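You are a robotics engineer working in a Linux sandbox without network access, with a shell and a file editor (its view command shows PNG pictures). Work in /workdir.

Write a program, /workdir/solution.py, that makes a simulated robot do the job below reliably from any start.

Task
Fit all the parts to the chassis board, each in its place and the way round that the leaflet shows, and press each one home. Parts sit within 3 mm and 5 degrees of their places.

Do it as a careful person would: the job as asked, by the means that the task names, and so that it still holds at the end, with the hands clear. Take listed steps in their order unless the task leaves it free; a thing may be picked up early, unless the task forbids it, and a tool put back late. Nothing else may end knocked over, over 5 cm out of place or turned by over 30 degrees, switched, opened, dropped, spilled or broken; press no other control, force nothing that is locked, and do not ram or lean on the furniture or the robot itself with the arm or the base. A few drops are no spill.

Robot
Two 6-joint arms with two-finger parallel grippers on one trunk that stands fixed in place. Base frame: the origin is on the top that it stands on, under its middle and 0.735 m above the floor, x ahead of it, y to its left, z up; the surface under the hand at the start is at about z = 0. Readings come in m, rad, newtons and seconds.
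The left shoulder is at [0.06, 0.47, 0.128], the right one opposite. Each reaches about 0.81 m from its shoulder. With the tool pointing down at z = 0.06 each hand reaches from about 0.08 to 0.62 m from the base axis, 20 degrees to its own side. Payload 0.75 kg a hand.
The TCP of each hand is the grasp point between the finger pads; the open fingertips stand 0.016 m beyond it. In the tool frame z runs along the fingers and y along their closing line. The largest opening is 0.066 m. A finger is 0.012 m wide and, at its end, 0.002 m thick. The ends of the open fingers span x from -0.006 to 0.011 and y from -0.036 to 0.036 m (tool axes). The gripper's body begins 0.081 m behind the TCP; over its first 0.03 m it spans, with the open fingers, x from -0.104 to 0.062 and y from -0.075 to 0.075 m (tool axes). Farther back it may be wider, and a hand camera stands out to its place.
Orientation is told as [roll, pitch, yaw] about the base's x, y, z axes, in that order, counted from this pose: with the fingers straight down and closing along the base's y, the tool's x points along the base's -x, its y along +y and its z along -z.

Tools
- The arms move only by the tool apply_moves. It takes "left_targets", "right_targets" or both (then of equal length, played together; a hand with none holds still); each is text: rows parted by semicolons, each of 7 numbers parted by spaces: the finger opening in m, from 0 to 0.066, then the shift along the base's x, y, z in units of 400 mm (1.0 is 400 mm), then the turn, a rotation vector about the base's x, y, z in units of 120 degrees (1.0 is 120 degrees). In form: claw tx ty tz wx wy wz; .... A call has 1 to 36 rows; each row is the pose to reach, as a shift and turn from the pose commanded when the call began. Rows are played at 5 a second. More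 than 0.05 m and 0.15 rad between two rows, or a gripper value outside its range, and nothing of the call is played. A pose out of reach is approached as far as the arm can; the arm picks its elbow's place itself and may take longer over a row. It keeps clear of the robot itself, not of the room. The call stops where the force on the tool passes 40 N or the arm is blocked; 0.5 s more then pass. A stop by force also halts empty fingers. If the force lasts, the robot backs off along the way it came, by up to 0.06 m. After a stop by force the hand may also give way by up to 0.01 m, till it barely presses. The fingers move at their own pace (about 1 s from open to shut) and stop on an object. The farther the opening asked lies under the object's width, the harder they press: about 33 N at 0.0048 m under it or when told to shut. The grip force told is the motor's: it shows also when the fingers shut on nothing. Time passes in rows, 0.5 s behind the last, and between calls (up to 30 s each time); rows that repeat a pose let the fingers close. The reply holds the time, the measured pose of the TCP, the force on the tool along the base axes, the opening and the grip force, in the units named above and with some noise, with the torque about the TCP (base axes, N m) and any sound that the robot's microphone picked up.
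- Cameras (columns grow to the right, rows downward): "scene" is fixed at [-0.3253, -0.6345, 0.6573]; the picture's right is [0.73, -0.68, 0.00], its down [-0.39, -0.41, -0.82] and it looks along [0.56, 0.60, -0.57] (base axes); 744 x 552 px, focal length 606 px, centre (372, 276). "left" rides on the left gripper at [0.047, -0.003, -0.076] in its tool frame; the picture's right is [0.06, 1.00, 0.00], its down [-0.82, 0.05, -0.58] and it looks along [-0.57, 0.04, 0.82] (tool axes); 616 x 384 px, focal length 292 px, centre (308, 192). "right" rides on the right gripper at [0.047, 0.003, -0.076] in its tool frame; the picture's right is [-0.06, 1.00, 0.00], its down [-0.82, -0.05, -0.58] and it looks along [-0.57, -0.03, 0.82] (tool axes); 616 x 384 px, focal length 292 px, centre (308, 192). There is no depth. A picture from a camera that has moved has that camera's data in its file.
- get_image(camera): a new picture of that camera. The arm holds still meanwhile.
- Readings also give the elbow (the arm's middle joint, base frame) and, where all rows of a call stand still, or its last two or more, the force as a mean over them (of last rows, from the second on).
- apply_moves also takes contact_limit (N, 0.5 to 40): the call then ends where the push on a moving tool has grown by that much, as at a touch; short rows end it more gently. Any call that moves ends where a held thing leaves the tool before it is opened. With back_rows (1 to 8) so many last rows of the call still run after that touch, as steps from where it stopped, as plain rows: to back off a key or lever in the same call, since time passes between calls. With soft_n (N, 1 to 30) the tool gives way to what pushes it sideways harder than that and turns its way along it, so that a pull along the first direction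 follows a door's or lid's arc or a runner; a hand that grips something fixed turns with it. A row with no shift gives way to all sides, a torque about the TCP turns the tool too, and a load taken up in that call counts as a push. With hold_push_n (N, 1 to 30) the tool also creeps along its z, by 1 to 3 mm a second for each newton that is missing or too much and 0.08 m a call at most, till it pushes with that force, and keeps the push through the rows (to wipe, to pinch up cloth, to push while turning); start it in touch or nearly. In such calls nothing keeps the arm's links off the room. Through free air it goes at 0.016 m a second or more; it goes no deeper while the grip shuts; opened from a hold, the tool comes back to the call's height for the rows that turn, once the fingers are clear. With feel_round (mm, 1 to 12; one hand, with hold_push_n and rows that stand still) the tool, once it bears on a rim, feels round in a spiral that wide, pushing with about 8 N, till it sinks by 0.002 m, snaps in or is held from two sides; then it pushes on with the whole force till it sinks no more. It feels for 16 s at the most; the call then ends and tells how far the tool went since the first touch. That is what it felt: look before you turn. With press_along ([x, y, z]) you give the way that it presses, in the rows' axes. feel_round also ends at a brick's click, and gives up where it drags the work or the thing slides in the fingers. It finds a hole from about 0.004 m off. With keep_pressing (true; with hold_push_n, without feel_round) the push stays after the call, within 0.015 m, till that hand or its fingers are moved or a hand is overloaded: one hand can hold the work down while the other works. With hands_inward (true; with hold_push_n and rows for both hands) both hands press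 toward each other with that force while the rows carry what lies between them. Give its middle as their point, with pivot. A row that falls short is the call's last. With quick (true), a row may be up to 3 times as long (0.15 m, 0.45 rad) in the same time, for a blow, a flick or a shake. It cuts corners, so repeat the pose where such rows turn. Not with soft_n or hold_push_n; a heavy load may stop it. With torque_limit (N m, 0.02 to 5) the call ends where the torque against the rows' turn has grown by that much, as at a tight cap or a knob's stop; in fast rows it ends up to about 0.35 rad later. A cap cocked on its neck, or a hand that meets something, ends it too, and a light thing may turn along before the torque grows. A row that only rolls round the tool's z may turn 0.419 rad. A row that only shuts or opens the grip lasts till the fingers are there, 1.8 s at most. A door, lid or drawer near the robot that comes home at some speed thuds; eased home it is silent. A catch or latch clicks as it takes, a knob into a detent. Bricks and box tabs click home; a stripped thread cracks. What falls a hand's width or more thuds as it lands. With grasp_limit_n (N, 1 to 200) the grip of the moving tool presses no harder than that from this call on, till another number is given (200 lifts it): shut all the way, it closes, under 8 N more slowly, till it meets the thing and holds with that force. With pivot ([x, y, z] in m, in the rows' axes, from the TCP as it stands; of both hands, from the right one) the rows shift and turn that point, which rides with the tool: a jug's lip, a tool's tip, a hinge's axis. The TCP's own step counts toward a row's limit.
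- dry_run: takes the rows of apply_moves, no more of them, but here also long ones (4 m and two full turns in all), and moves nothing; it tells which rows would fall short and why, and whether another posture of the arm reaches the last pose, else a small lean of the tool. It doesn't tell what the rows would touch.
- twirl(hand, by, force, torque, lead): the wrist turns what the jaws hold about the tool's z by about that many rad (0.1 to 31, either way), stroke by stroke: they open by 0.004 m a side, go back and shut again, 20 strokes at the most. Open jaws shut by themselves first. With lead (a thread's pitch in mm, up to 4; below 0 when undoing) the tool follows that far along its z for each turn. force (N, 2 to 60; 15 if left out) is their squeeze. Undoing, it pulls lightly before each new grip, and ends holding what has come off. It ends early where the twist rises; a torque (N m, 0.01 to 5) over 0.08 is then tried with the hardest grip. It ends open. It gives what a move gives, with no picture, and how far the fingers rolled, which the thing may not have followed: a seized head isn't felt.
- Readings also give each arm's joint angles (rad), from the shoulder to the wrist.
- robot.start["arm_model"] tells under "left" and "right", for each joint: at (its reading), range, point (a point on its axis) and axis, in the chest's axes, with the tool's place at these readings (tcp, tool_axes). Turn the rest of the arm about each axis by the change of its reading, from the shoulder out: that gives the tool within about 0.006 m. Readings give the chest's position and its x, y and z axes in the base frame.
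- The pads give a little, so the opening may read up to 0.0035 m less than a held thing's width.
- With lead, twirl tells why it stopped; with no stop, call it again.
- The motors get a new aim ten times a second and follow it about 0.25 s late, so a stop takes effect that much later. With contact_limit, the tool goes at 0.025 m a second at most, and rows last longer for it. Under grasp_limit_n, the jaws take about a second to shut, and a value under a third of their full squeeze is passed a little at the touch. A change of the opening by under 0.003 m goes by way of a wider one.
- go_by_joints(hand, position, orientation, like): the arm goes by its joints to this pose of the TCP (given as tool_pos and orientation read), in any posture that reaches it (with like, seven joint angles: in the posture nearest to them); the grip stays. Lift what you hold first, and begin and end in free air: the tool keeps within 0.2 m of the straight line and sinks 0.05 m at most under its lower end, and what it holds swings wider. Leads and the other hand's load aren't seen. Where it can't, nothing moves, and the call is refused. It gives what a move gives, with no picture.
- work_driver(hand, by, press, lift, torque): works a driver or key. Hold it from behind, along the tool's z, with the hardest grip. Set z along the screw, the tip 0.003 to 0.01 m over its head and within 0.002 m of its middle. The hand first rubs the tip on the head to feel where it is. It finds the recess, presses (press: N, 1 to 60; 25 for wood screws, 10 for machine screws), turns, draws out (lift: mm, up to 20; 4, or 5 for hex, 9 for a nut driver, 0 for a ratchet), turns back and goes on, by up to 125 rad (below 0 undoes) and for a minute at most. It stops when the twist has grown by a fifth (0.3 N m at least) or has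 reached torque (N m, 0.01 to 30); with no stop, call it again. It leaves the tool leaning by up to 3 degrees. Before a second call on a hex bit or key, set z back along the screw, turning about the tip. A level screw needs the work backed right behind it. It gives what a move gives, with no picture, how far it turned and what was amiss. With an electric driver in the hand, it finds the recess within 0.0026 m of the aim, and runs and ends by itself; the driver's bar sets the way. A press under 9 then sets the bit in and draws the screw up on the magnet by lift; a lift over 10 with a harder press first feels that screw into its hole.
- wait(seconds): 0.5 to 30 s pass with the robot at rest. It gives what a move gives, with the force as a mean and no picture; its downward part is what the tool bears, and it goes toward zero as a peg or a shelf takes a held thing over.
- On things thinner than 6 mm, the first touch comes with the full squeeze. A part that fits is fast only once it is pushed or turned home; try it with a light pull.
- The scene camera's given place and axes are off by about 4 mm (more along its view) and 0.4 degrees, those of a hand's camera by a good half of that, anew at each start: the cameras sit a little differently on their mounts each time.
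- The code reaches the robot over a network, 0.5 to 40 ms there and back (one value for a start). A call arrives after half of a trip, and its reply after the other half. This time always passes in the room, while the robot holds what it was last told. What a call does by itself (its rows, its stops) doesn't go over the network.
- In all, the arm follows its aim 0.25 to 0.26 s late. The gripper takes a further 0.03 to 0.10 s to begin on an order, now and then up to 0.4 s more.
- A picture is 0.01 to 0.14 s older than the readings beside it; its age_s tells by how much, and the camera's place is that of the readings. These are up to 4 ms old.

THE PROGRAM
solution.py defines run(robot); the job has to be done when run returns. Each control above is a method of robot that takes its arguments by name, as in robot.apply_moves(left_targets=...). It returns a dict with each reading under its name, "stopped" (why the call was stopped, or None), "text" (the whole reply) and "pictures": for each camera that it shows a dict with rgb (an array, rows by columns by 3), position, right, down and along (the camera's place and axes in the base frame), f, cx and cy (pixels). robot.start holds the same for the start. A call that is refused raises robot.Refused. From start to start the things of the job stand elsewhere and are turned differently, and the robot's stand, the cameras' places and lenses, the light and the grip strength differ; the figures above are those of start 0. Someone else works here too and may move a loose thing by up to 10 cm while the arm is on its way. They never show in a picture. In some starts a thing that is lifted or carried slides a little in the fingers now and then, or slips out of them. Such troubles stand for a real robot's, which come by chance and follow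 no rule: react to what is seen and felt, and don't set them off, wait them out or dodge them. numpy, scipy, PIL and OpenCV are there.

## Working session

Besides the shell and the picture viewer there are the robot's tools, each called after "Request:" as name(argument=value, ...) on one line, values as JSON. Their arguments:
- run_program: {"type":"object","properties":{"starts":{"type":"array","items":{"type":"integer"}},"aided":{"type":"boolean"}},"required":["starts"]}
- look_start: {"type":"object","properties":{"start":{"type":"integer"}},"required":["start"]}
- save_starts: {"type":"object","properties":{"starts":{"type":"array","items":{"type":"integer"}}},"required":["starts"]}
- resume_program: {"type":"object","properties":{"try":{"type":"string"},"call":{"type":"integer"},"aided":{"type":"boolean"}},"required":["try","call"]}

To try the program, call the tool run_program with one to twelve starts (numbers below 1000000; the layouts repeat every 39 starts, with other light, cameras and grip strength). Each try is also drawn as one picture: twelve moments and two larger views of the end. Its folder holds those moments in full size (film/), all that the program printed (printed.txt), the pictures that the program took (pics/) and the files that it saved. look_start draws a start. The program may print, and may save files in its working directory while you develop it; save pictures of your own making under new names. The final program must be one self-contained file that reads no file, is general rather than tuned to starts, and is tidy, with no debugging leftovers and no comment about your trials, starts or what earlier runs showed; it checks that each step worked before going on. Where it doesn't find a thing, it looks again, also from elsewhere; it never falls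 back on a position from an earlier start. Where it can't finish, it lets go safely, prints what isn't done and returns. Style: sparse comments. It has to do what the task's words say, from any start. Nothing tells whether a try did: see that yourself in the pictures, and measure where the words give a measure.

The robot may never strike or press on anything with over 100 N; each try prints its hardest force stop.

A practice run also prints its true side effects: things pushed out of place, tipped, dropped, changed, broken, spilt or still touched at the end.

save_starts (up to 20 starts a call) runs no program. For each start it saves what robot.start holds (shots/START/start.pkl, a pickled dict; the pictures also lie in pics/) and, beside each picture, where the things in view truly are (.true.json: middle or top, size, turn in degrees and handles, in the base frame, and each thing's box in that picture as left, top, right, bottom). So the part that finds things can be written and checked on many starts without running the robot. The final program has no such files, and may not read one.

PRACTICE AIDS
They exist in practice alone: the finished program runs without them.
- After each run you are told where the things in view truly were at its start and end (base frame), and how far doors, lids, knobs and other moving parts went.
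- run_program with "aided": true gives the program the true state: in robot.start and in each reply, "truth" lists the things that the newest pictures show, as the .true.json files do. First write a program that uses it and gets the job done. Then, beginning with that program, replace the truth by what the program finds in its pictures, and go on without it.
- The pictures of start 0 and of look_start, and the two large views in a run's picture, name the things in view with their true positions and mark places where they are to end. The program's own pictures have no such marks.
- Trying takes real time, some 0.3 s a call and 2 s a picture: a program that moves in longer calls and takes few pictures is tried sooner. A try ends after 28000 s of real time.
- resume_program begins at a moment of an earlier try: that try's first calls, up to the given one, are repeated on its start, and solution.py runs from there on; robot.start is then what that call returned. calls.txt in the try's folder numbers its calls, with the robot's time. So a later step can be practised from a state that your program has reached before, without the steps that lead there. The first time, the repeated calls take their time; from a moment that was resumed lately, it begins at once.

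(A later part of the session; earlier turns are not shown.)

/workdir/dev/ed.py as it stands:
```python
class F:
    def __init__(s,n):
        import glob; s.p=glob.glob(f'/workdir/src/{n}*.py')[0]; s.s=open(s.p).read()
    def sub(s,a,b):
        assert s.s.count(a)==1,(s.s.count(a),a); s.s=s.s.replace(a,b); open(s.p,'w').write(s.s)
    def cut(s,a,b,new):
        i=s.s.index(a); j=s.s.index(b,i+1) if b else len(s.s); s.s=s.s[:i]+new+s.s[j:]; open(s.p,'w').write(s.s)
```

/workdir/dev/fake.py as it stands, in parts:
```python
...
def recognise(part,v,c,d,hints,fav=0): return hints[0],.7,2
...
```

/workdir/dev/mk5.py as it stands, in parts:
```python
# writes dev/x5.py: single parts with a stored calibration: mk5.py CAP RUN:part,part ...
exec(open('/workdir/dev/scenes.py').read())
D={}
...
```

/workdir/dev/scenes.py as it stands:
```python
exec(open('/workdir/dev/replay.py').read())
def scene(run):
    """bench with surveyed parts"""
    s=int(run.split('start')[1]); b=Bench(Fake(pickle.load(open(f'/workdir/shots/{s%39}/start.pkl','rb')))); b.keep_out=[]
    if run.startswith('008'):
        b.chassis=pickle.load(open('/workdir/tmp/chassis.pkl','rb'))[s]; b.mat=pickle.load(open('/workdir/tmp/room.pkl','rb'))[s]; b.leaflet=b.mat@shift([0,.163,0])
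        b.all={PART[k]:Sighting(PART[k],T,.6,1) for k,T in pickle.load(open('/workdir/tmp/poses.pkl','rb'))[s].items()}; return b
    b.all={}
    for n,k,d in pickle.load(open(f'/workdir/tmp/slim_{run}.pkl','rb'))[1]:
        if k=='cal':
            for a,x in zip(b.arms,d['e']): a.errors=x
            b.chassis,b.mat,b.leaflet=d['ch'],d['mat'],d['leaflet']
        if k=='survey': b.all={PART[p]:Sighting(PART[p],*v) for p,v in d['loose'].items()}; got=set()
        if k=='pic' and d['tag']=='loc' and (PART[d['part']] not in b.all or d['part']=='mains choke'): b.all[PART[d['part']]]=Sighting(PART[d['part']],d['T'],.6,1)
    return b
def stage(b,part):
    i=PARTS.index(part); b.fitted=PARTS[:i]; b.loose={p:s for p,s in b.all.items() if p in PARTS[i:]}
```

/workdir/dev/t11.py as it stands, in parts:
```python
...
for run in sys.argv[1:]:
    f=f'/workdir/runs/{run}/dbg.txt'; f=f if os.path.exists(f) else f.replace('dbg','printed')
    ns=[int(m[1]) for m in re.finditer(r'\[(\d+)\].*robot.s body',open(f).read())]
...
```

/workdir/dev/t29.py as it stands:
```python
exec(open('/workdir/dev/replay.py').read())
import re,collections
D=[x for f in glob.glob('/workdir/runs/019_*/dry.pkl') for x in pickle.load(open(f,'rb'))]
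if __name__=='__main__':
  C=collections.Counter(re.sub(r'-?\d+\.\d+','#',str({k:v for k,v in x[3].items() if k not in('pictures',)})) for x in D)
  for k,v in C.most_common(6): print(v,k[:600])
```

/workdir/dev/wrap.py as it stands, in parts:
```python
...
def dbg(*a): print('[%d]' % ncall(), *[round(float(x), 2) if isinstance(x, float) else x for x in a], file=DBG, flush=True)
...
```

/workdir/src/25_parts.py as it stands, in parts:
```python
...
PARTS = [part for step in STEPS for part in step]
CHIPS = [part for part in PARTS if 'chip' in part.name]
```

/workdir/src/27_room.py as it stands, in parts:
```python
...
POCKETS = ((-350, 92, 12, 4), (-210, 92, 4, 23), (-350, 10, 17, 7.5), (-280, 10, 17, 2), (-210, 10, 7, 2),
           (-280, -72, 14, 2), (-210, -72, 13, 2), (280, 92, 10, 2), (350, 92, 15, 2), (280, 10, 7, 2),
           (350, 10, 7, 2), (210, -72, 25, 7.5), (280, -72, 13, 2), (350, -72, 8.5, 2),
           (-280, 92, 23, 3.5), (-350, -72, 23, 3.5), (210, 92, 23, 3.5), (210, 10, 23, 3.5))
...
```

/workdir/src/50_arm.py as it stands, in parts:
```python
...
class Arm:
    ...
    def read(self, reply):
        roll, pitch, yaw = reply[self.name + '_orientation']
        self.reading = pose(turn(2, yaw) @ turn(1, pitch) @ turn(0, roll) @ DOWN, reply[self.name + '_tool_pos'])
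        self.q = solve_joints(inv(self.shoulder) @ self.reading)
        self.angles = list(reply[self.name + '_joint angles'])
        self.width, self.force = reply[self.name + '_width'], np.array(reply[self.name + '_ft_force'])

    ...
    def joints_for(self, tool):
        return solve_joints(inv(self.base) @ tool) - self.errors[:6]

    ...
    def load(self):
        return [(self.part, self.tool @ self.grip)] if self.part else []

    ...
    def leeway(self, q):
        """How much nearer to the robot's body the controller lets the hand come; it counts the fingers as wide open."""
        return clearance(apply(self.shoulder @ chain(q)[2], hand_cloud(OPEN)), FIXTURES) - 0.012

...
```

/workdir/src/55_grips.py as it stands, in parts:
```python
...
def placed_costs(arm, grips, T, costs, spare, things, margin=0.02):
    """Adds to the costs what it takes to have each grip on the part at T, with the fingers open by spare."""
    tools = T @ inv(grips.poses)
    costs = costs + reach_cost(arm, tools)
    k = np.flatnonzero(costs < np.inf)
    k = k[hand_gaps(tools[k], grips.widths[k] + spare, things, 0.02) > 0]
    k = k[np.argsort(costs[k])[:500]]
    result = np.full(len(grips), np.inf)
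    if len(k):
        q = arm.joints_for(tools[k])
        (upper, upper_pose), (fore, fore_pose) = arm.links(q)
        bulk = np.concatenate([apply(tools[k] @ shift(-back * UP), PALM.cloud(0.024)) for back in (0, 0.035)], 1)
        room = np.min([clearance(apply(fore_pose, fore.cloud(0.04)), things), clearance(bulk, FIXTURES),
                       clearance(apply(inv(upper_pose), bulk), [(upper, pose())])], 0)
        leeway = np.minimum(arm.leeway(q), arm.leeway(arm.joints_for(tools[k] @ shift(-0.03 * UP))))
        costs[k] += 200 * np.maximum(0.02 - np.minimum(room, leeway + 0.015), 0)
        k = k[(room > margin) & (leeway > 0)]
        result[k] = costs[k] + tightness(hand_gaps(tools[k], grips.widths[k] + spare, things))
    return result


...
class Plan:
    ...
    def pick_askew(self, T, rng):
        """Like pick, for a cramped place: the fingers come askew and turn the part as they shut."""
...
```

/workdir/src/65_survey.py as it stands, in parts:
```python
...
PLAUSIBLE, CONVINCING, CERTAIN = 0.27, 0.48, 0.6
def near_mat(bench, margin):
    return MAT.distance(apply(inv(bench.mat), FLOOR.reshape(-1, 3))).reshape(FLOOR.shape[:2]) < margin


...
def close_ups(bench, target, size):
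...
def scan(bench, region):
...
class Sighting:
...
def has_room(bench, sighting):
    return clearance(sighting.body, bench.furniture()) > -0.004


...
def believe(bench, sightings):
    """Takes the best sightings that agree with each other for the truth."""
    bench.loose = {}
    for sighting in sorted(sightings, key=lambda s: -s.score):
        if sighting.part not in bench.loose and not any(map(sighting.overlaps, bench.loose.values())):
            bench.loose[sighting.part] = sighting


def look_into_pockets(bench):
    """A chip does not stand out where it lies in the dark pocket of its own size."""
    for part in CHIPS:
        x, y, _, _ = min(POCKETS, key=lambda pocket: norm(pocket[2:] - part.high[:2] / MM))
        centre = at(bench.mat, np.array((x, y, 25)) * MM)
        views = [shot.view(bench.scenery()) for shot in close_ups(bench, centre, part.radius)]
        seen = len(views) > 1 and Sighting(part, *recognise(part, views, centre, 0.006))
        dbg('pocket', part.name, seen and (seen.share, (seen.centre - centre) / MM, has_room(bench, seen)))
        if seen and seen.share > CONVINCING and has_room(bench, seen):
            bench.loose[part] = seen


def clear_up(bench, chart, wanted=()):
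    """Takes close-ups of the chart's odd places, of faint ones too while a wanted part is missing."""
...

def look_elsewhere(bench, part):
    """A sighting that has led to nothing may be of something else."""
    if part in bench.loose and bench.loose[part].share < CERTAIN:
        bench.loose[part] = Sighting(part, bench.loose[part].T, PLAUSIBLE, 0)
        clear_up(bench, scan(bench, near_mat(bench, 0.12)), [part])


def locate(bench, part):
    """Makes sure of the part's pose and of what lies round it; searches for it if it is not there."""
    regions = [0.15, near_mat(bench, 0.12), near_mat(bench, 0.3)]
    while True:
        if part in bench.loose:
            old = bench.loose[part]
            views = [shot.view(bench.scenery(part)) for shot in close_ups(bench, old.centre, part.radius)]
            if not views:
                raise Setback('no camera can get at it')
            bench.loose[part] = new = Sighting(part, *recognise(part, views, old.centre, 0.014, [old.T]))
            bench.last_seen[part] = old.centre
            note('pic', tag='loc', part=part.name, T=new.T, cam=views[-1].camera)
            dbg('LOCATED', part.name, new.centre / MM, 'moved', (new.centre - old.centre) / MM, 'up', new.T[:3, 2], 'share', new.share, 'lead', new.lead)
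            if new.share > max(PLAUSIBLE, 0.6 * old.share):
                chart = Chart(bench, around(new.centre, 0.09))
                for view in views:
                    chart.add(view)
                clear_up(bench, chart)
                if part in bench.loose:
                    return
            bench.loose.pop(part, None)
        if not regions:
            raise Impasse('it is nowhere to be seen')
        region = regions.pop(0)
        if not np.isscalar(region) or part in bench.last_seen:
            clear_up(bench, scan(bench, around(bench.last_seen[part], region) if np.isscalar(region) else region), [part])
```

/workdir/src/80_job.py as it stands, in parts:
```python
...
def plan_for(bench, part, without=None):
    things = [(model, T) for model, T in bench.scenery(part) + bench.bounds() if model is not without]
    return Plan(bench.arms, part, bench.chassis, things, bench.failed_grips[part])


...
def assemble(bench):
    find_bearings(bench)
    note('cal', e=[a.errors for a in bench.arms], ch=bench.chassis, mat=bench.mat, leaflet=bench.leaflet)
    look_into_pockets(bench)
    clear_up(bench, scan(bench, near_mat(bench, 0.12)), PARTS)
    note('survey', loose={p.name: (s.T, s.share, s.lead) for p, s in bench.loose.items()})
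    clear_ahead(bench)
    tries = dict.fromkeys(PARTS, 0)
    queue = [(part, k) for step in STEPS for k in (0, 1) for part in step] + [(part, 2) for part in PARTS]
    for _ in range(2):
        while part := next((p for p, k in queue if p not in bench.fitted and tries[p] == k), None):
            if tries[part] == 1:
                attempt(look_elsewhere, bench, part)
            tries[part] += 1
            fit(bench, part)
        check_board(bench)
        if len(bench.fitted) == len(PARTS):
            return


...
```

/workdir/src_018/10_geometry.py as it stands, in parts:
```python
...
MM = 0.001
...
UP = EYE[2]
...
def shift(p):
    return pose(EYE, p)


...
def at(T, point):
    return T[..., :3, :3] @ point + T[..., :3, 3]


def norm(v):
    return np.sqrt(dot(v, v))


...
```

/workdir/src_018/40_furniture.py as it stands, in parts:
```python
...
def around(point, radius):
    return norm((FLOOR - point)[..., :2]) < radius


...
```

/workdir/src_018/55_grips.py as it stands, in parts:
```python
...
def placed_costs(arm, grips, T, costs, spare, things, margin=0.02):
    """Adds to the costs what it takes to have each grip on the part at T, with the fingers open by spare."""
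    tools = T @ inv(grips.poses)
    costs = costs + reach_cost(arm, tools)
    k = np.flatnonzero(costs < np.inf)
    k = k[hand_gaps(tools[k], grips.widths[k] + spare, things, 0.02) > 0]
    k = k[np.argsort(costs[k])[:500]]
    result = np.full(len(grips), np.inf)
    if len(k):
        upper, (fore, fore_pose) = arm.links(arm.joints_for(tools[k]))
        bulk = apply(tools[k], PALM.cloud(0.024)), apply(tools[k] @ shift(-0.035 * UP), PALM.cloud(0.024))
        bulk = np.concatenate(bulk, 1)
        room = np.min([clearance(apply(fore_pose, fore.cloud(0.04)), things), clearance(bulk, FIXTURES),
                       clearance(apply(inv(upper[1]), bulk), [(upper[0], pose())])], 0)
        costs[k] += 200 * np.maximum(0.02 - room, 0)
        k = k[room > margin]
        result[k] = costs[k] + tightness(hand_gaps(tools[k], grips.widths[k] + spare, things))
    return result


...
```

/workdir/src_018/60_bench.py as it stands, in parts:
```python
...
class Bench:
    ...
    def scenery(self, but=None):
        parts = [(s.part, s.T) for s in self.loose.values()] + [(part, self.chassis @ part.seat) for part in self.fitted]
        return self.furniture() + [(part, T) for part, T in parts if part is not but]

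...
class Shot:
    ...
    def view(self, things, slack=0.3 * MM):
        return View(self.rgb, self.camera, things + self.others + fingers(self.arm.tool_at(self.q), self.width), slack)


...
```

View /workdir/tmp/m.png

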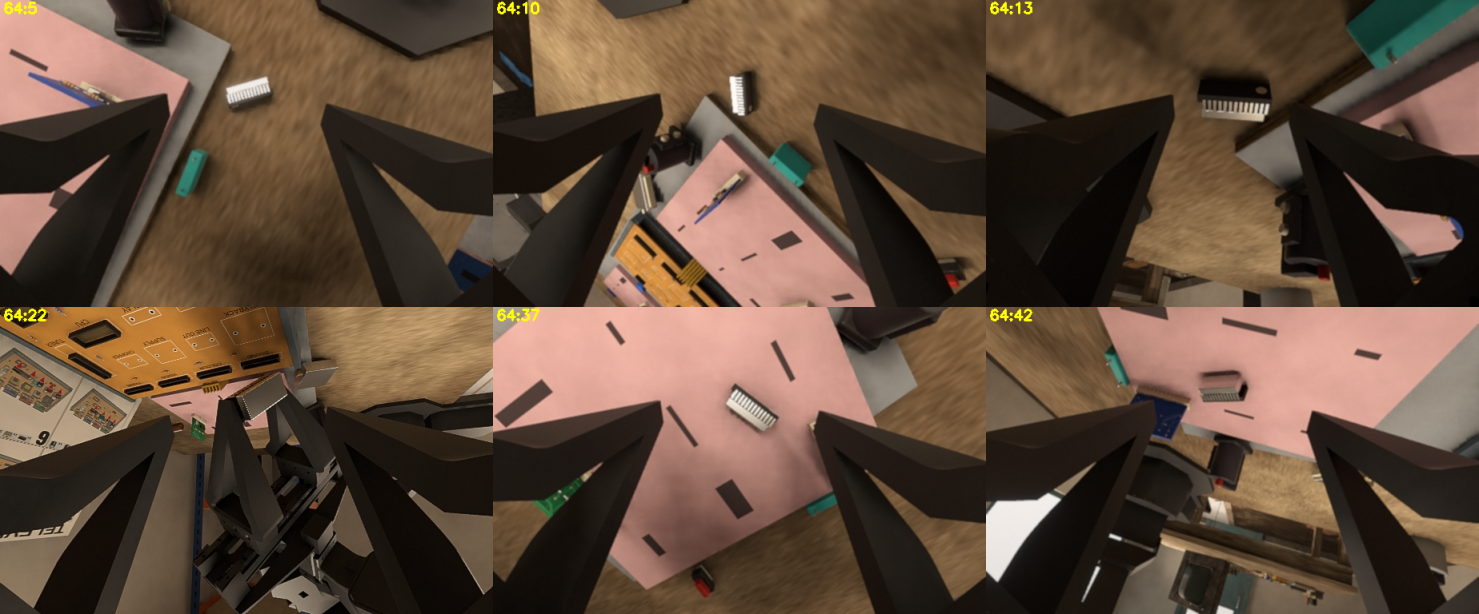

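```bash
cd /workdir; cat dev/replay.py; cat dev/slim.py; cat dev/x6.py; ls dev/t3*.py; grep -n "reply" runs/018_start73/dbg.txt | grep -v "it sank\|snapped\|feel" | head -5 | cut -c1-500
```

```text
exec(open('/workdir/dev/lib.py').read())
def dbg(*a): pass
def note(*a,**k): pass
class Fake:
    def __init__(s,start): s.start=start
def things(rep):
    t=rep.get('truth') or []; t=t['things'] if isinstance(t,dict) else t
    return {NAMES.get(x['name'],x['name']):x for x in t}
def replay(run):
    L=pickle.load(open(f'/workdir/runs/{run}/log.pkl','rb')); b=Bench(Fake(L[0][2])); shots={}; n=-1; notes=[]; qs={}
    for e in L:
        if e[0]=='note' and e[1]=='cal':
            for a,x in zip(b.arms,e[2]['e']): a.errors=x
    for e in L:
        if e[0]=='note': notes.append((n,e[1],e[2])); continue
        n+=1
        if e[0]=='get_image':
            if e[1]['camera']=='scene': continue
            arm=b.arms[e[1]['camera']=='right']; p=e[2]['pictures'][arm.name]; arm.q=arm.joints_of_picture(p)
            shots[n]=Shot(cv2.imdecode(p['rgb'],1),arm,arm.q,arm.width,b.other(arm).body(),pose()); shots[n].truth=things(e[2])
        elif 'left_tool_pos' in e[2]:
            for a in b.arms: a.read(e[2])
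            qs[n]=[a.q for a in b.arms]
    for n,k,d in notes:
        if k=='cal':
            for a,x in zip(b.arms,d['e']): a.errors=x
            b.chassis=d['ch']; b.mat=d.get('mat'); b.leaflet=d.get('leaflet'); b.ncal=n
    return b,shots,notes,qs
# slim.py RUN.. -> tmp/slim_RUN.pkl: per call (kind, arm, qcmd, q, rows, stopped, extra)
exec(open('/workdir/dev/replay.py').read())
for run in sys.argv[1:]:
    L=pickle.load(open(f'/workdir/runs/{run}/log.pkl','rb')); b=Bench(Fake(L[0][2])); out=[]; n=-1; notes=[]
    for k,kw,r in L:
        if k=='note': notes.append((n,kw,r)); continue
        n+=1
        if k in('get_image','start'): out.append(dict(n=n,k=k)); continue
        for a in b.arms: a.read(r)
        if k=='wait': out.append(dict(n=n,k=k,t=r['t'])); continue
        a=b.arms['right' in str(list(kw))+str(kw.get('hand'))]
        if k=='go_by_joints':
            a.command=pose(Rotation.from_euler('xyz',kw['orientation']).as_matrix()@DOWN,kw['position']); path=a.commanded_joints[None]; op=None
        else:
            rows=np.array([[float(x) for x in row.split()] for row in kw[a.name+'_targets'].split(';')])
            P=pose(Rotation.from_rotvec(rows[:,4:]*np.radians(120)).as_matrix()@a.command[:3,:3],a.command[:3,3]+rows[:,1:4]*.4); a.command=P[-1]; path=solve_joints(inv(a.shoulder)@P); op=rows[-1,0]
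        out.append(dict(n=n,k=k,arm=a.name,path=path,q=a.q,t=r['t'],stop=r['stopped'],force=a.force,width=a.width,op=op,heard=r.get('heard'),opt=[x for x in kw if 'targets' not in x]))
        if r['stopped']: a.command=a.reading
    pickle.dump((out,notes),open(f'/workdir/tmp/slim_{run}.pkl','wb')); del L

TIME_ALLOWED=60
def run(robot):
    b=Bench(robot); rng=np.random.default_rng(int(abs(robot.start['left_tool_pos'][1])*1e4)); out=[]; t0=time.time()
    for a in b.arms:
        b.restate(a); b.keep_out=[]; b.park(a)
    while time.time()-t0<110:
        a=b.arms[len(out)%2]; n=200
        CONE=[(Model([Solid('robot',[(60+r*np.cos(t),470*a.side+r*np.sin(t),z) for t in np.arange(16)*np.pi/8 for r,z in((95,0),(55,80))])]),pose())]
        az=rng.uniform(-1.5,1.5,n); rad=np.c_[np.cos(az),np.sin(az),0*az]
        p=a.shoulder[:3,3]*(1,1,0)+rad*rng.uniform(.105,.15,(n,1))+rng.uniform(.006,.025,(n,1))*UP
        T=pose(facing(unit(rng.normal(-UP,.45,(n,3))),rng.uniform(0,6.3,n)),p)@shift(-PAD); w=rng.uniform(.02,.066,n)
        cl=apply(T,hand_cloud(w)); pre=shift(.06*rad+.04*UP)@T
        ok=(joint_room(a.joints_for(T))>.04)&(joint_room(a.joints_for(pre))>.0)&(cl[...,2].min(1)>0)&(clearance(cl,CONE)>0)&(clearance(cl,FIXTURES,.05)<.035)&(abs(a.joints_for(T)[:,5])<2.6)
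        if not ok.any(): continue
        k=ok.argmax(); rows=[]; q=a.joints_for(pre[k])
        for X in [*a.tool_at(np.linspace(a.q,q,4)[1:]),T[k]]:
            rows.append((w[k],*(X-a.command)[:3,3]/.4,*Rotation.from_matrix(X[:3,:3]@a.command[:3,:3].T).as_rotvec()/np.radians(120)))
        try: r=robot.dry_run(**{a.name+'_targets':'; '.join(' '.join(f'{v:.6f}' for v in row) for row in rows)})
        except robot.Refused as e: r={'refused':str(e)}
        out.append((a.name,T[k],w[k],{k:v for k,v in r.items() if k!='truth'}))
    pickle.dump(out,open('dry.pkl','wb')); print(len(out))
dev/t3.py
dev/t30.py
dev/t31.py
dev/t32.py
dev/t33.py
dev/t34.py
347:[1110]    reply {'right hand out of reach, approached as far as the arm can': "row 3 (row 3: the arm would meet the robot's body; short by 0.007 m and 0.0 rad)"}
359:[1127]    reply {'right hand out of reach, approached as far as the arm can': "row 3 (row 3: the arm would meet the robot's body; short by 0.005 m and 0.0 rad)"}
371:[1144]    reply {'right hand out of reach, approached as far as the arm can': "row 3 (row 3: the arm would meet the robot's body; short by 0.005 m and 0.0 rad)"}
383:[1159]    reply {'right hand out of reach, approached as far as the arm can': "row 3 (row 3: the arm would meet the robot's body; short by 0.003 m and 0.0 rad)"}
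395:[1176]    reply {'right hand out of reach, approached as far as the arm can': "row 3 (row 3: the arm would meet the robot's body; short by 0.007 m and 0.0 rad)"}
```

```bash
cd /workdir; cat dev/t30.py dev/t31.py | head -60; cat > dev/t35.py <<'EOF'
exec(open('/workdir/dev/scenes.py').read())
for run in ('018_start75','018_start73','018_start41'):
    b=scene(run); out,_=pickle.load(open(f'/workdir/tmp/slim_{run}.pkl','rb')); L=[]
    bad={int(l[1:l.index(']')]) for l in open(f'runs/{run}/dbg.txt') if 'would meet' in l}
    for o in out:
        if 'path' in o:
            a=b.arms[o['arm']=='right']; lw=a.leeway(o['path']).min()
            if lw<.002 or o['n'] in bad: L.append((o['n'],round(lw/MM,1),round(a.leeway(o['q'][None])[0]/MM,1),'REF' if o['n'] in bad else ''))
    print(run,[tuple(map(str,x)) for x in L[:40]].__repr__().replace("'",""))
EOF
python3 dev/t35.py
```

```text
__name__='x'; exec(open('/workdir/dev/t29.py').read())
from scipy.optimize import minimize
D=[x for x in D if 'every row' in x[3].get('text','') or "row 4 (row 4: the arm would meet" in x[3].get('text','')]
y=np.array(['every' in x[3]['text'] for x in D]); T=np.array([shift((-.06,-.47*(1 if x[0]=='left' else -1),0))@x[1] for x in D]); w=np.array([x[2] for x in D])
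def err(g):
    o=np.argsort(g); e=np.cumsum(y[o])+(~y).sum()-np.cumsum(~y[o]); return e.min(),round(g[o][e.argmin()]/MM,1)
print(len(y),y.sum())
for name,W in (('w',w),('open',0*w+.066)):
    P=apply(T,hand_cloud(W,.008)); r=norm(P[...,:2]); z=P[...,2]
    for H in (.05,.06,.07,.08,.09,.1,.11,.12):
        print(name,H,[err(np.where((r>R)&(z>H),np.hypot(r-R,z-H),np.maximum(r-R,z-H)).min(1)) for R in (.08,.09,.1,.11,.12)],'box',[err(norm(np.maximum(abs(P)-(R,R,H),0)).min(1)) for R in(.08,.09,.1)])
pad=apply(T,PAD[None])[:,0]; rp=norm(pad[:,:2])
for a in range(105,150,5):
    k=(rp>a*MM)&(rp<(a+5)*MM); print(a,k.sum(),y[k].sum())
exec(open('/workdir/dev/t30.py').read().split("print(len(y)")[0])
C=hand_cloud(np.array(.066),.008); P=apply(T,C); r=norm(P[...,:2]); z=P[...,2]
def cyl(r,z,R,H): return np.where((r>R)&(z>H),np.hypot(r-R,z-H),np.maximum(r-R,z-H))
G=cyl(r,z,.1,.07); g=G.min(1); k=G.argmin(1)
bad=np.flatnonzero((g>.0116)!=y)
for i in bad[np.argsort(g[bad])]: print(int(y[i]),round(g[i]/MM,1),(C[k[i]]/MM).round(),(P[i,k[i]]/MM).round(),round(w[i]/MM))
018_start75 [(956, 1.1, 1.5, )]
018_start73 [(1108, -3.3, -2.5, ), (1110, -16.6, -7.0, REF), (1112, -16.6, -7.5, ), (1113, -9.0, 4.6, ), (1125, -1.5, -0.9, ), (1127, -15.1, -7.5, REF), (1129, -15.1, -8.0, ), (1130, -7.7, 8.7, ), (1142, -0.6, 0.4, ), (1144, -14.3, -6.0, REF), (1146, -14.3, -6.5, ), (1147, -6.3, 10.6, ), (1157, -1.5, -1.9, ), (1159, -14.9, -7.8, REF), (1161, -14.9, -8.6, ), (1162, -7.1, 8.1, ), (1174, -3.0, -2.9, ), (1176, -16.2, -7.1, REF), (1178, -16.2, -7.6, ), (1179, -8.6, 7.4, ), (1189, -0.2, 0.2, ), (1191, -14.1, -5.9, REF), (1193, -14.1, -6.2, ), (1194, -6.2, 12.1, ), (1206, -0.9, 0.3, ), (1208, -15.4, -8.3, REF), (1210, -15.4, -9.0, ), (1211, -7.5, 12.3, ), (1222, -0.4, -0.7, ), (1224, -14.0, -7.2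, REF), (1226, -14.0, -7.6, ), (1227, -5.6, 9.0, ), (1239, -1.2, -1.2, ), (1241, -14.8, -7.8, REF), (1243, -14.8, -8.4, ), (1244, -6.8, 6.6, ), (1255, 0.4, 1.8, ), (1257, -14.7, -6.5, REF), (1259, -14.7, -7.3, ), (1260, -6.7, 8.4, )]
018_start41 []
```

```bash
cd /workdir; grep -n "def clearance" -A22 src/20_solids.py; cat > /tmp/e.py <<'EOF'
exec(open('dev/ed.py').read())
f=F('55')
f.sub('''    k = k[np.argsort(costs[k])[:500]]
''','''    for batch in np.array_split(k, len(k) // 200 + 1)[:len(k)]:
        leeway = np.min([arm.leeway(arm.joints_for(tools[batch] @ shift(-back * UP))) for back in (0, 0.03)], 0)
        costs[batch] += np.where(leeway > 0, 200 * np.maximum(0.005 - leeway, 0), np.inf)
    k = k[np.argsort(costs[k])[:500]]
''')
f.sub('''        leeway = np.minimum(arm.leeway(q), arm.leeway(arm.joints_for(tools[k] @ shift(-0.03 * UP))))
        costs[k] += 200 * np.maximum(0.02 - np.minimum(room, leeway + 0.015), 0)
        k = k[(room > margin) & (leeway > 0)]
''','''        costs[k] += 200 * np.maximum(0.02 - room, 0)
        k = k[room > margin]
''')
EOF
python3 /tmp/e.py; cat > dev/t36.py <<'EOF'
exec(open('/workdir/dev/scenes.py').read())
def dbg(*a): print('   ',*a)
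for run,n in (('018_start75','delay line'),('018_start73','mains choke'),('015_start25','mains choke')):
    b=scene(run); p=PART[n]; stage(b,p); t=time.time(); pl=plan_for(b,p); print(run,time.time()-t)
    for _ in range(4): t=time.time(); pl.pick_askew(b.loose[p].T,b.rng); print(time.time()-t)
EOF
python3 dev/t36.py; sed -n 324,345p runs/018_start75/dbg.txt | cut -c1-170
```

```text
129:def clearance(points, things, cap=0.025, margins=0):
130-    """For each cloud of points, its distance from the nearest of the things, up to cap, less the margins."""
131-    flat = points.reshape(-1, 3)
132-    gaps, columns = np.full(len(flat), cap), flat.T.copy()
133-    for model, T in things:
134-        middle, reach = at(T, model.centre), abs(T[:3, :3]) @ (model.high - model.centre) + cap
135-        near = np.flatnonzero(columns[2] < middle[2] + reach[2])
136-        for axis in (1, 0, 2):
137-            near = near[abs(columns[axis, near] - middle[axis]) < reach[axis]]
138-        if len(near):
139-            gaps[near] = np.minimum(gaps[near], model.distance(apply(inv(T), flat[near])))
140-    return (gaps.reshape(points.shape[:-1]) - margins).min(-1)
018_start75 1.2914037704467773
    askew 0 5.311302271786653 [ 0.145 -0.144 -0.472] 50.15611161888451 34.00000184774399 [-0.392 -0.057 -0.918]
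0.5268881320953369
    askew 0 6.335398395963676 [ 0.172 -0.09  -0.52 ] 48.110156618659275 34.00000184774399 [-0.349 -0.013 -0.937]
0.5082635879516602
    askew 0 6.627322952035657 [-0.053  0.12   0.314] 41.2075254436002 28.00000086426735 [-0.238  0.297 -0.925]
0.5306291580200195
    askew 0 5.462979344246781 [-0.154 -0.074  0.595] 46.236846299634465 28.00000086426735 [-0.291  0.135 -0.947]
0.5637993812561035
018_start73 1.5353217124938965
    askew 1 9.380881266119895 [-0.071  0.081  0.625] 34.23538571240724 26.799999999999997 [-0.265  0.324 -0.908]
0.6692454814910889
    askew 1 9.324326535002523 [-0.047  0.046  0.606] 35.30347186788751 26.799999999999997 [-0.277  0.36  -0.891]
0.6845321655273438
    askew 1 9.356156486249244 [-0.112  0.068  0.597] 32.91264369665028 26.799999999999997 [-0.301  0.299 -0.906]
0.6566429138183594
    askew 1 9.232115815407585 [-0.045  0.1    0.601] 34.7987846143981 26.799999999999997 [-0.237  0.333 -0.913]
0.6652541160583496
015_start25 0.1286144256591797
    askew 1 4.167865597259751 [ 0.254 -0.131 -0.289] 28.309736062294032 15.911435708403587 [-0.29   0.058 -0.955]
0.5946261882781982
    askew 1 2.8129807305723427 [ 0.214 -0.139 -0.109] 25.2623989083924 15.911435708403587 [-0.267  0.004 -0.964]
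0.6428732872009277
    askew 1 4.169434973790892 [ 0.253 -0.064 -0.2  ] 28.10690144146942 15.911435708403587 [-0.253  0.099 -0.962]
0.5902137756347656
    askew 1 4.266027552117433 [ 0.274 -0.057 -0.168] 25.666187353841583 15.911435708403587 [-0.267  0.113 -0.957]
0.6200046539306641
[985] pre [-0.24 -0.06 -0.51] 0.73 share 0.88 15.23
[986] settled 1 [0.57]
[987] width 32.9 for 34.0
[999] inspect left [ 1.83  3.2  -0.02] [-158.43   34.81  -76.46] share 0.76 lead 1.81 squint [-0.13  0.04 -1.15] rest [0.32 0.25 0.8 ]
[999] held cost [0.41] seat [inf inf] pad [-0.14 -2.47  3.74] up [0.91 0.01 0.42] pass 458
[999] meeting [0.31 0.12 0.16] [-0.5   0.38  0.09 -1.08  1.56 -0.79] [ 1.3   0.49 -0.26 -0.67  0.61 -0.89]
[1004] pre [ 0.88 -0.32 -0.15] 0.37 share 0.84 5.56
[1006] settled 2 [1.31 0.89]
[1007] width 8.1 for 9.0
[1020] inspect right [-0.91 -0.11 -0.56] [ -44.74   -0.07 -173.37] share 0.78 lead 2.21 squint [-1.2  -0.12 -0.65] rest [0.39 0.32 0.73]
[1020] held cost [0.2] seat [0.73  inf] pad [ 1.43  0.37 12.44] up [-0.24 -0.   -0.97] pass None
[1025] slides 1.21 0.59 2.11 0.59
[1025] hover slid 1.35 seat [ 0.36  0.06  0.   -1.24 -2.53  2.96] 0.96 2269.48
[1028] settled 3 [1.62 1.75 0.71]
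[1029] peck [-0.78 -1.11  6.45] 3.7
[1030]    reply {'stopped': 'stopped in row 2 (right hand): it sank and bears again, or is held from two sides; the commanded pose is now the measured one', 'the right to
[1031] rub feel [-0.34 -0.88  0.03] -2.3
[1033] ===== long chip
[1041] LOCATED long chip [ 152.46 -264.92   10.58] moved [0.72 0.44 0.13] up [-0.15  0.   -0.99] share 0.63 lead 0.0
[1041] pick right 7.07 pad [ 0.   0.  -3.9] spare 14.0
[1044] pre [-1.02  0.02  0.66] 1.56 share 0.58 14.15
[1045] settled 1 [0.75]
```

```bash
cd /workdir; cat > /tmp/e.py <<'EOF'
exec(open('dev/ed.py').read())
f=F('65')
f.sub('''def look_into_pockets(bench):
    """A chip does not stand out where it lies in the dark pocket of its own size."""
    for part in CHIPS:
        x, y, _, _ = min(POCKETS, key=lambda pocket: norm(pocket[2:] - part.high[:2] / MM))
        centre = at(bench.mat, np.array((x, y, 25)) * MM)
        views = [shot.view(bench.scenery()) for shot in close_ups(bench, centre, part.radius)]
        seen = len(views) > 1 and Sighting(part, *recognise(part, views, centre, 0.006))
        dbg('pocket', part.name, seen and (seen.share, (seen.centre - centre) / MM, has_room(bench, seen)))
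        if seen and seen.share > CONVINCING and has_room(bench, seen):
            bench.loose[part] = seen
''','''def look_into_pocket(bench, part):
    """A chip does not stand out where it lies in the dark pocket of its own size."""
    x, y, _, _ = min(POCKETS, key=lambda pocket: norm(pocket[2:] - part.high[:2] / MM))
    centre = at(bench.mat, np.array((x, y, 25)) * MM)
    views = [shot.view(bench.scenery(part)) for shot in close_ups(bench, centre, part.radius)]
    seen = len(views) > 1 and Sighting(part, *recognise(part, views, centre, 0.006))
    dbg('pocket', part.name, seen and (seen.share, (seen.centre - centre) / MM, has_room(bench, seen)))
    if seen and seen.share > PLAUSIBLE and has_room(bench, seen):
        believe(bench, [seen, *bench.loose.values()])
''')
f.sub('''def look_elsewhere(bench, part):''','''def search(bench, region, wanted):
    for part in wanted:
        if part in CHIPS:
            look_into_pocket(bench, part)
    clear_up(bench, scan(bench, region), wanted)


def look_elsewhere(bench, part):''')
f.sub("clear_up(bench, scan(bench, near_mat(bench, 0.12)), [part])","search(bench, near_mat(bench, 0.12), [part])")
f.sub("clear_up(bench, scan(bench, around(bench.last_seen[part], region) if np.isscalar(region) else region), [part])","search(bench, around(bench.last_seen[part], region) if np.isscalar(region) else region, [part])")
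F('80').sub('''    look_into_pockets(bench)
    clear_up(bench, scan(bench, near_mat(bench, 0.12)), PARTS)
''','''    search(bench, near_mat(bench, 0.12), PARTS)
''')
EOF
python3 /tmp/e.py; for s in 52 55 53; do echo == $s; grep -v "settled [0-9]\|meeting\|reply\|sight\|examine" runs/022_start$s/dbg.txt | sed 's/squint.*//' | cut -c1-150; done
```

```text
== 52
[0] case 52
[9] pocket long chip (np.float64(0.17034100874995559), array([ 0.03,  0.03, -3.66]), np.False_)
[16] pocket short chip (np.float64(0.13708171372479944), array([-0.3 ,  1.  , -2.31]), np.False_)
[16] ===== brown capacitor
[23] LOCATED brown capacitor [195.92 181.98  23.08] moved [ 0.08 -0.16  0.24] up [ 0.18 -0.98 -0.  ] share 0.73 lead 1.53
[23] pick left 7.25 pad [ 0.4  -0.2   4.84] spare 6.0
[28] pre [-0.07  0.16  0.03] 0.93 share 0.79 11.9
[31] width 18.6 for 20.39495
[42] inspect left [-0.48 -0.66  0.04] [ 2.93 -0.06  0.72] share 0.65 lead 2.04 
[42] held cost 0.79 seat [inf] pad [-1.83  0.23  5.73] up [ 0.96 -0.    0.26] pass 129
[48] pre [-0.44 -0.58  1.15] 1.97 share 0.62 12.85
[50] width 22.3 for 20.399952
[52] SETBACK the fingers did not get hold of it
[62] inspect left [-0.16 -0.18  0.28] [13.42 -0.26  5.22] share 0.7 lead 2.7 
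[62] held cost 1.56 seat [inf] pad [-2.02  0.44  5.79] up [0.96 0.02 0.27] pass 818
[66] pre [-0.52  1.05  0.96] 1.03 share 0.66 12.17
[71] width 18.6 for 19.95617
[84] inspect right [-1.35 -1.04  0.9 ] [ 0.02  2.9  -0.04] share 0.74 lead 3.3 
[84] held cost 0.78 seat [2.68] pad [-1.07 -1.63 19.47] up [-0.31 -0.   -0.95] pass None
[89] slides 3.53 0.64 3.53 0.64
[89] hover slid 3.53 seat [ 0.14 -0.33 -0.17 -0.22  1.92 -0.1 ] 0.9 4171.33
[90] SETBACK it has slid in the fingers
[101] inspect right [ 0.29 -0.01  0.26] [-1.12 -0.01 -3.49] share 0.73 lead 3.08 
[101] held cost 1.99 seat [4.45] pad [-1.11 -1.38 19.81] up [-0.31 -0.   -0.95] pass None
[106] slides 0.53 0.71 0.37 0.72
[106] hover slid 0.37 seat [ 0.3  -0.17 -0.23  0.2   1.82  0.09] 0.91 4171.56
[108] peck [-0.37  0.    5.47] 2.7
[110] rub feel [-0.78  0.08 -0.61] 1.7
[112] ===== short chip
[121] LOCATED short chip [186.12 155.84  20.03] moved [-0.77 -0.43  0.18] up [0.03 0.04 1.  ] share 0.57 lead 1.58
[121] pick left 9.51 pad [0.23 0.   7.7 ] spare 14.0
[124] pre [ 0.2  -0.19  0.22] 0.14 share 0.64 10.3
[126] width 13.9 for 14.0
[139] inspect left [-1.06 -0.25  0.17] [-0.67  0.15 -0.11] share 0.48 lead 0.61 
[139] held cost 0.33 seat [5.41 5.71 5.31 5.82 6.25 6.5 ] pad [ 1.2  -0.09  8.12] up [-0.51 -0.01 -0.86] pass None
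[143] slides 0.81 0.59 0.39 0.6
[143] hover slid 0.39 seat [-0.16  0.07 -0.37  0.2   0.79 -0.52] 0.89 1684.17
[147] peck [ 1.14 -0.    5.97] 3.0
[153] higher 2.0 [-0.13  0.29  1.78] 13.9
[154] rub feel [ 6.18 -0.25  1.95] 9.6
[156] press 8 [ 6.79 -0.24  1.85] 16.6
[157] press 13 [ 7.58 -0.1   2.03] 20.9
[158] press 17 [8.16 0.05 2.08] 25.1
[161] slides 0.62 0.41 4.36 0.59
[161] hover slid 4.36 seat [-0.34  0.07 -0.26  0.65  2.42 -0.37] 0.86 1633.53
[162] SETBACK it has slid in the fingers
[173] inspect left [ 2.29 -0.27 -2.66] [ 0.46 -7.6   0.33] share 0.49 lead 0.49 
[173] held cost 1.14 seat [inf inf inf inf inf inf] pad [5.17 0.   8.13] up [-0.39 -0.01 -0.92] pass 960
[177] pre [ 1.72  0.85 -0.3 ] 0.64 share 0.57 14.02
[180] width 34.4 for 32.0
[193] inspect right [-1.2   1.42  2.39] [ 0.47  0.01 -0.66] share 0.53 lead 0.64 
[193] held cost 0.47 seat [inf inf inf inf inf inf] pad [ 0.24  1.16 -6.45] up [-0.   -0.01  1.  ] pass 689
[198] pre [-0.65 -0.47  0.8 ] 0.42 share 0.52 3.46
[201] width 13.9 for 14.0
[214] inspect left [ 0.9   0.35 -1.04] [ 0.19 -2.33 -0.74] share 0.6 lead 0.69 
[214] held cost 0.43 seat [inf inf inf inf inf inf] pad [10.26  0.18  5.95] up [-0.96  0.01 -0.29] pass 513
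[219] pre [ 1.14 -0.27  0.9 ] 0.32 share 0.89 9.25
[223] width 13.9 for 14.0
[235] inspect right [1.31 0.04 0.6 ] [-0.83  0.27 -0.25] share 0.48 lead 0.54 
[235] held cost 0.52 seat [2.97 6.03 6.34 6.83 7.18 7.51] pad [-7.37 -0.5   7.88] up [-0.01 -0.02 -1.  ] pass None
== 55
[0] case 55
[0] ===== brown capacitor
[10] LOCATED brown capacitor [234.61 369.73  21.74] moved [-0.28 -0.12 -0.28] up [-1.   -0.   -0.02] share 0.72 lead 0.67
[10] pick left 6.64 pad [ 0.38 -0.2   7.74] spare 14.0
[13] pre [ 0.32 -0.43 -0.2 ] 0.25 share 0.84 12.67
[16] width 18.4 for 20.399952
[28] inspect left [ 0.72 -0.41 -1.06] [-7.    2.07 -0.36] share 0.67 lead 1.63 
[28] held cost 0.76 seat [inf] pad [ 0.59 -0.11  6.75] up [0.98 0.02 0.22] pass 1779
[33] pre [-0.65  0.59  0.15] 0.32 share 0.67 10.13
[35] width 18.4 for 19.999905
[48] inspect right [ 0.42 -0.16 -1.14] [-0.61 -0.7   0.49] share 0.77 lead 2.33 
[48] held cost 0.66 seat [2.29] pad [-0.78  0.69 18.6 ] up [ 0.27 -0.   -0.96] pass None
[55] slides 0.41 0.49 5.0 0.6
[55] hover slid 4.2 seat [ 0.22  0.02 -0.01 -1.14 -0.16 -0.46] 0.95 4338.13
[56] SETBACK it has slid in the fingers
[66] inspect right [-0.07  0.04  0.09] [-0.29  0.04  0.9 ] share 0.78 lead 2.17 
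[66] held cost 1.94 seat [4.29] pad [-0.85  0.68 18.7 ] up [ 0.27 -0.01 -0.96] pass None
[73] slides 0.45 0.49 5.06 0.62
[73] hover slid 5.06 seat [ 0.18  0.11 -0.14 -0.32 -0.28 -0.1 ] 0.93 4361.27
[78] peck [-1.72  1.77  5.65] 5.1
[80] rub feel [-1.75  0.15  0.1 ] -3.3
[82] ===== short chip
[92] LOCATED short chip [454.99 450.33   8.57] moved [ 0.15 -0.15  0.34] up [-0.09  0.02  1.  ] share 0.81 lead 1.25
[92] pick left 4.13 pad [-2.   0.   7.1] spare 14.0
[96] pre [-0.4  -0.25 -0.85] 0.1 share 0.92 10.84
[98] width 13.9 for 14.0
[109] inspect left [ 0.04 -0.61 -2.13] [0.39 0.14 0.23] share 0.47 lead 0.76 
[109] held cost 0.36 seat [ inf  inf 8.08 5.34 4.68 4.89] pad [-1.94  0.13  4.07] up [-0.  0. -1.] pass None
[113] slides 0.33 0.47 0.51 0.47
[113] hover slid 0.51 seat [-0.13 -0.34 -0.47  5.    2.32 -0.87] 0.95 2869.55
[116] peck [0.68 0.09 5.46] 2.7
[125] higher 4.0 [-0.37  0.33  7.18] 13.9
[126] rub feel [3.66 1.01 2.26] 11.3
[128] press 8 [3.51 1.04 2.18] 13.3
[129] press 13 [3.53 1.06 1.87] 19.8
[130] press 17 [3.84 1.15 0.21] 24.2
[133] slides 4.41 0.37 6.18 0.54
[133] hover slid 6.18 seat [0.09 0.09 0.08 0.09 0.77 0.39] 0.95 3052.72
[134] SETBACK it has slid in the fingers
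[145] inspect left [-2.68  0.48 -2.16] [-1.52  7.24 -0.1 ] share 0.52 lead 0.6 
[145] held cost 1.26 seat [inf inf inf inf inf inf] pad [1.42 0.05 8.96] up [-0.13 -0.02 -0.99] pass 960
[151] pre [-1.81 -0.14  0.82] 0.37 share 0.55 15.31
[154] width 30.8 for 32.0
[168] inspect right [ 0.04 -0.21  0.14] [-0.74 -5.03  0.1 ] share 0.58 lead 0.57 
[168] held cost 0.47 seat [inf inf inf inf inf inf] pad [-0.56 -1.23 -5.24] up [-0.09  0.01  1.  ] pass 509
[172] pre [-1.4   0.38  1.43] 0.17 share 0.55 10.27
[175] width 14.1 for 14.0
[187] inspect left [-1.26  0.57 -0.2 ] [-2.15 -1.05  0.06] share 0.52 lead 0.54 
[187] held cost 1.22 seat [2.57 5.58 5.97 6.54 7.19 7.56] pad [-1.74  0.03  7.82] up [ 0.02 -0.04 -1.  ] pass None
[191] slides 2.38 0.51 2.38 0.51
[191] hover slid 1.33 seat [ 0.08 -0.02 -0.12 -0.39  0.33  0.96] 0.96 2993.99
[198] peck [ 0.96 -0.57  7.4 ] 4.9
[200] rub feel [ 1.26 -0.48  3.02] 1.7
== 53
[0] case 53
[0] ===== brown capacitor
[10] LOCATED brown capacitor [352.16 339.81  12.28] moved [ 0.21 -0.7   0.13] up [ 0.09  0.99 -0.06] share 0.78 lead 1.88
[10] pick left 4.79 pad [-0.   -0.5  14.92] spare 14.0
[14] pre [-0.2   0.53  0.18] 0.83 share 0.85 14.86
[17] width 18.7 for 19.999905
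[28] inspect left [ 0.32  0.7  -1.29] [-0.84 -0.69 -0.35] share 0.71 lead 2.14 
[28] held cost 0.64 seat [inf] pad [-0.03  0.56 15.68] up [0.86 0.   0.51] pass 119
[32] pre [0.76 0.23 0.02] 0.75 share 0.61 10.13
[37] width 18.9 for 20.399952
[50] inspect right [-0.96  0.62 -0.87] [0.57 0.51 1.15] share 0.64 lead 0.61 
[50] held cost 0.77 seat [1.22] pad [-0.   -0.17  8.25] up [-0.01  0.01 -1.  ] pass None
[54] slides 0.28 0.18 2.35 0.22
[54] hover slid 2.35 seat [-0.3   0.25 -0.59 -1.84  0.43  0.07] 0.99 3214.42
[56] peck [-0.47  0.49  6.47] 5.0
[58] rub feel [-0.61  0.77  1.06] -0.9
[60] ===== short chip
[69] LOCATED short chip [182.18 343.18   8.27] moved [ 0.17  0.46 -0.49] up [-0.01 -0.02  1.  ] share 0.76 lead 1.56
[69] pick left 17.26 pad [-9.4   0.    7.65] spare 6.0
[73] pre [-0.23  0.18 -0.81] 0.13 share 0.92 10.61
[75] width 14.1 for 14.0
[87] inspect left [ 0.07  0.17 -0.89] [ 1.22 -0.04 -0.22] share 0.45 lead 0.63 
[87] held cost 0.43 seat [inf inf inf inf inf inf] pad [-9.96 -0.19  5.83] up [ 0.26  0.02 -0.96] pass 960
[92] pre [ 0.4  -0.9   1.82] 0.8 share 0.39 14.33
[95] width 31.1 for 32.0
[110] inspect right [-0.24 -0.25  0.04] [-0.47 -1.14 -1.39] share 0.46 lead 0.68 
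[110] held cost 0.47 seat [inf inf inf inf inf inf] pad [ 0.63 -0.19 -5.63] up [-0.02  0.01  1.  ] pass 429
[115] pre [ 1.19  0.31 -1.  ] 1.04 share 0.41 10.66
[119] width 14.1 for 14.0
[132] inspect left [ 0.11 -1.09 -1.53] [ 0.09 -0.3  -0.53] share 0.44 lead 0.5 
[132] held cost 0.32 seat [ inf  inf 6.35 5.2  5.54 6.14] pad [1.46 0.09 6.68] up [ 0.51 -0.   -0.86] pass None
[138] slides 0.2 0.44 0.36 0.44
[138] hover slid 0.28 seat [-0.5  -0.2  -1.55  1.87  3.13  0.17] 0.98 1788.62
[141] peck [0.82 0.16 5.65] 4.9
[153] higher 3.0 [-0.24  0.33  3.31] 13.9
[155] rub feel [1.55 0.31 0.75] 0.5
```

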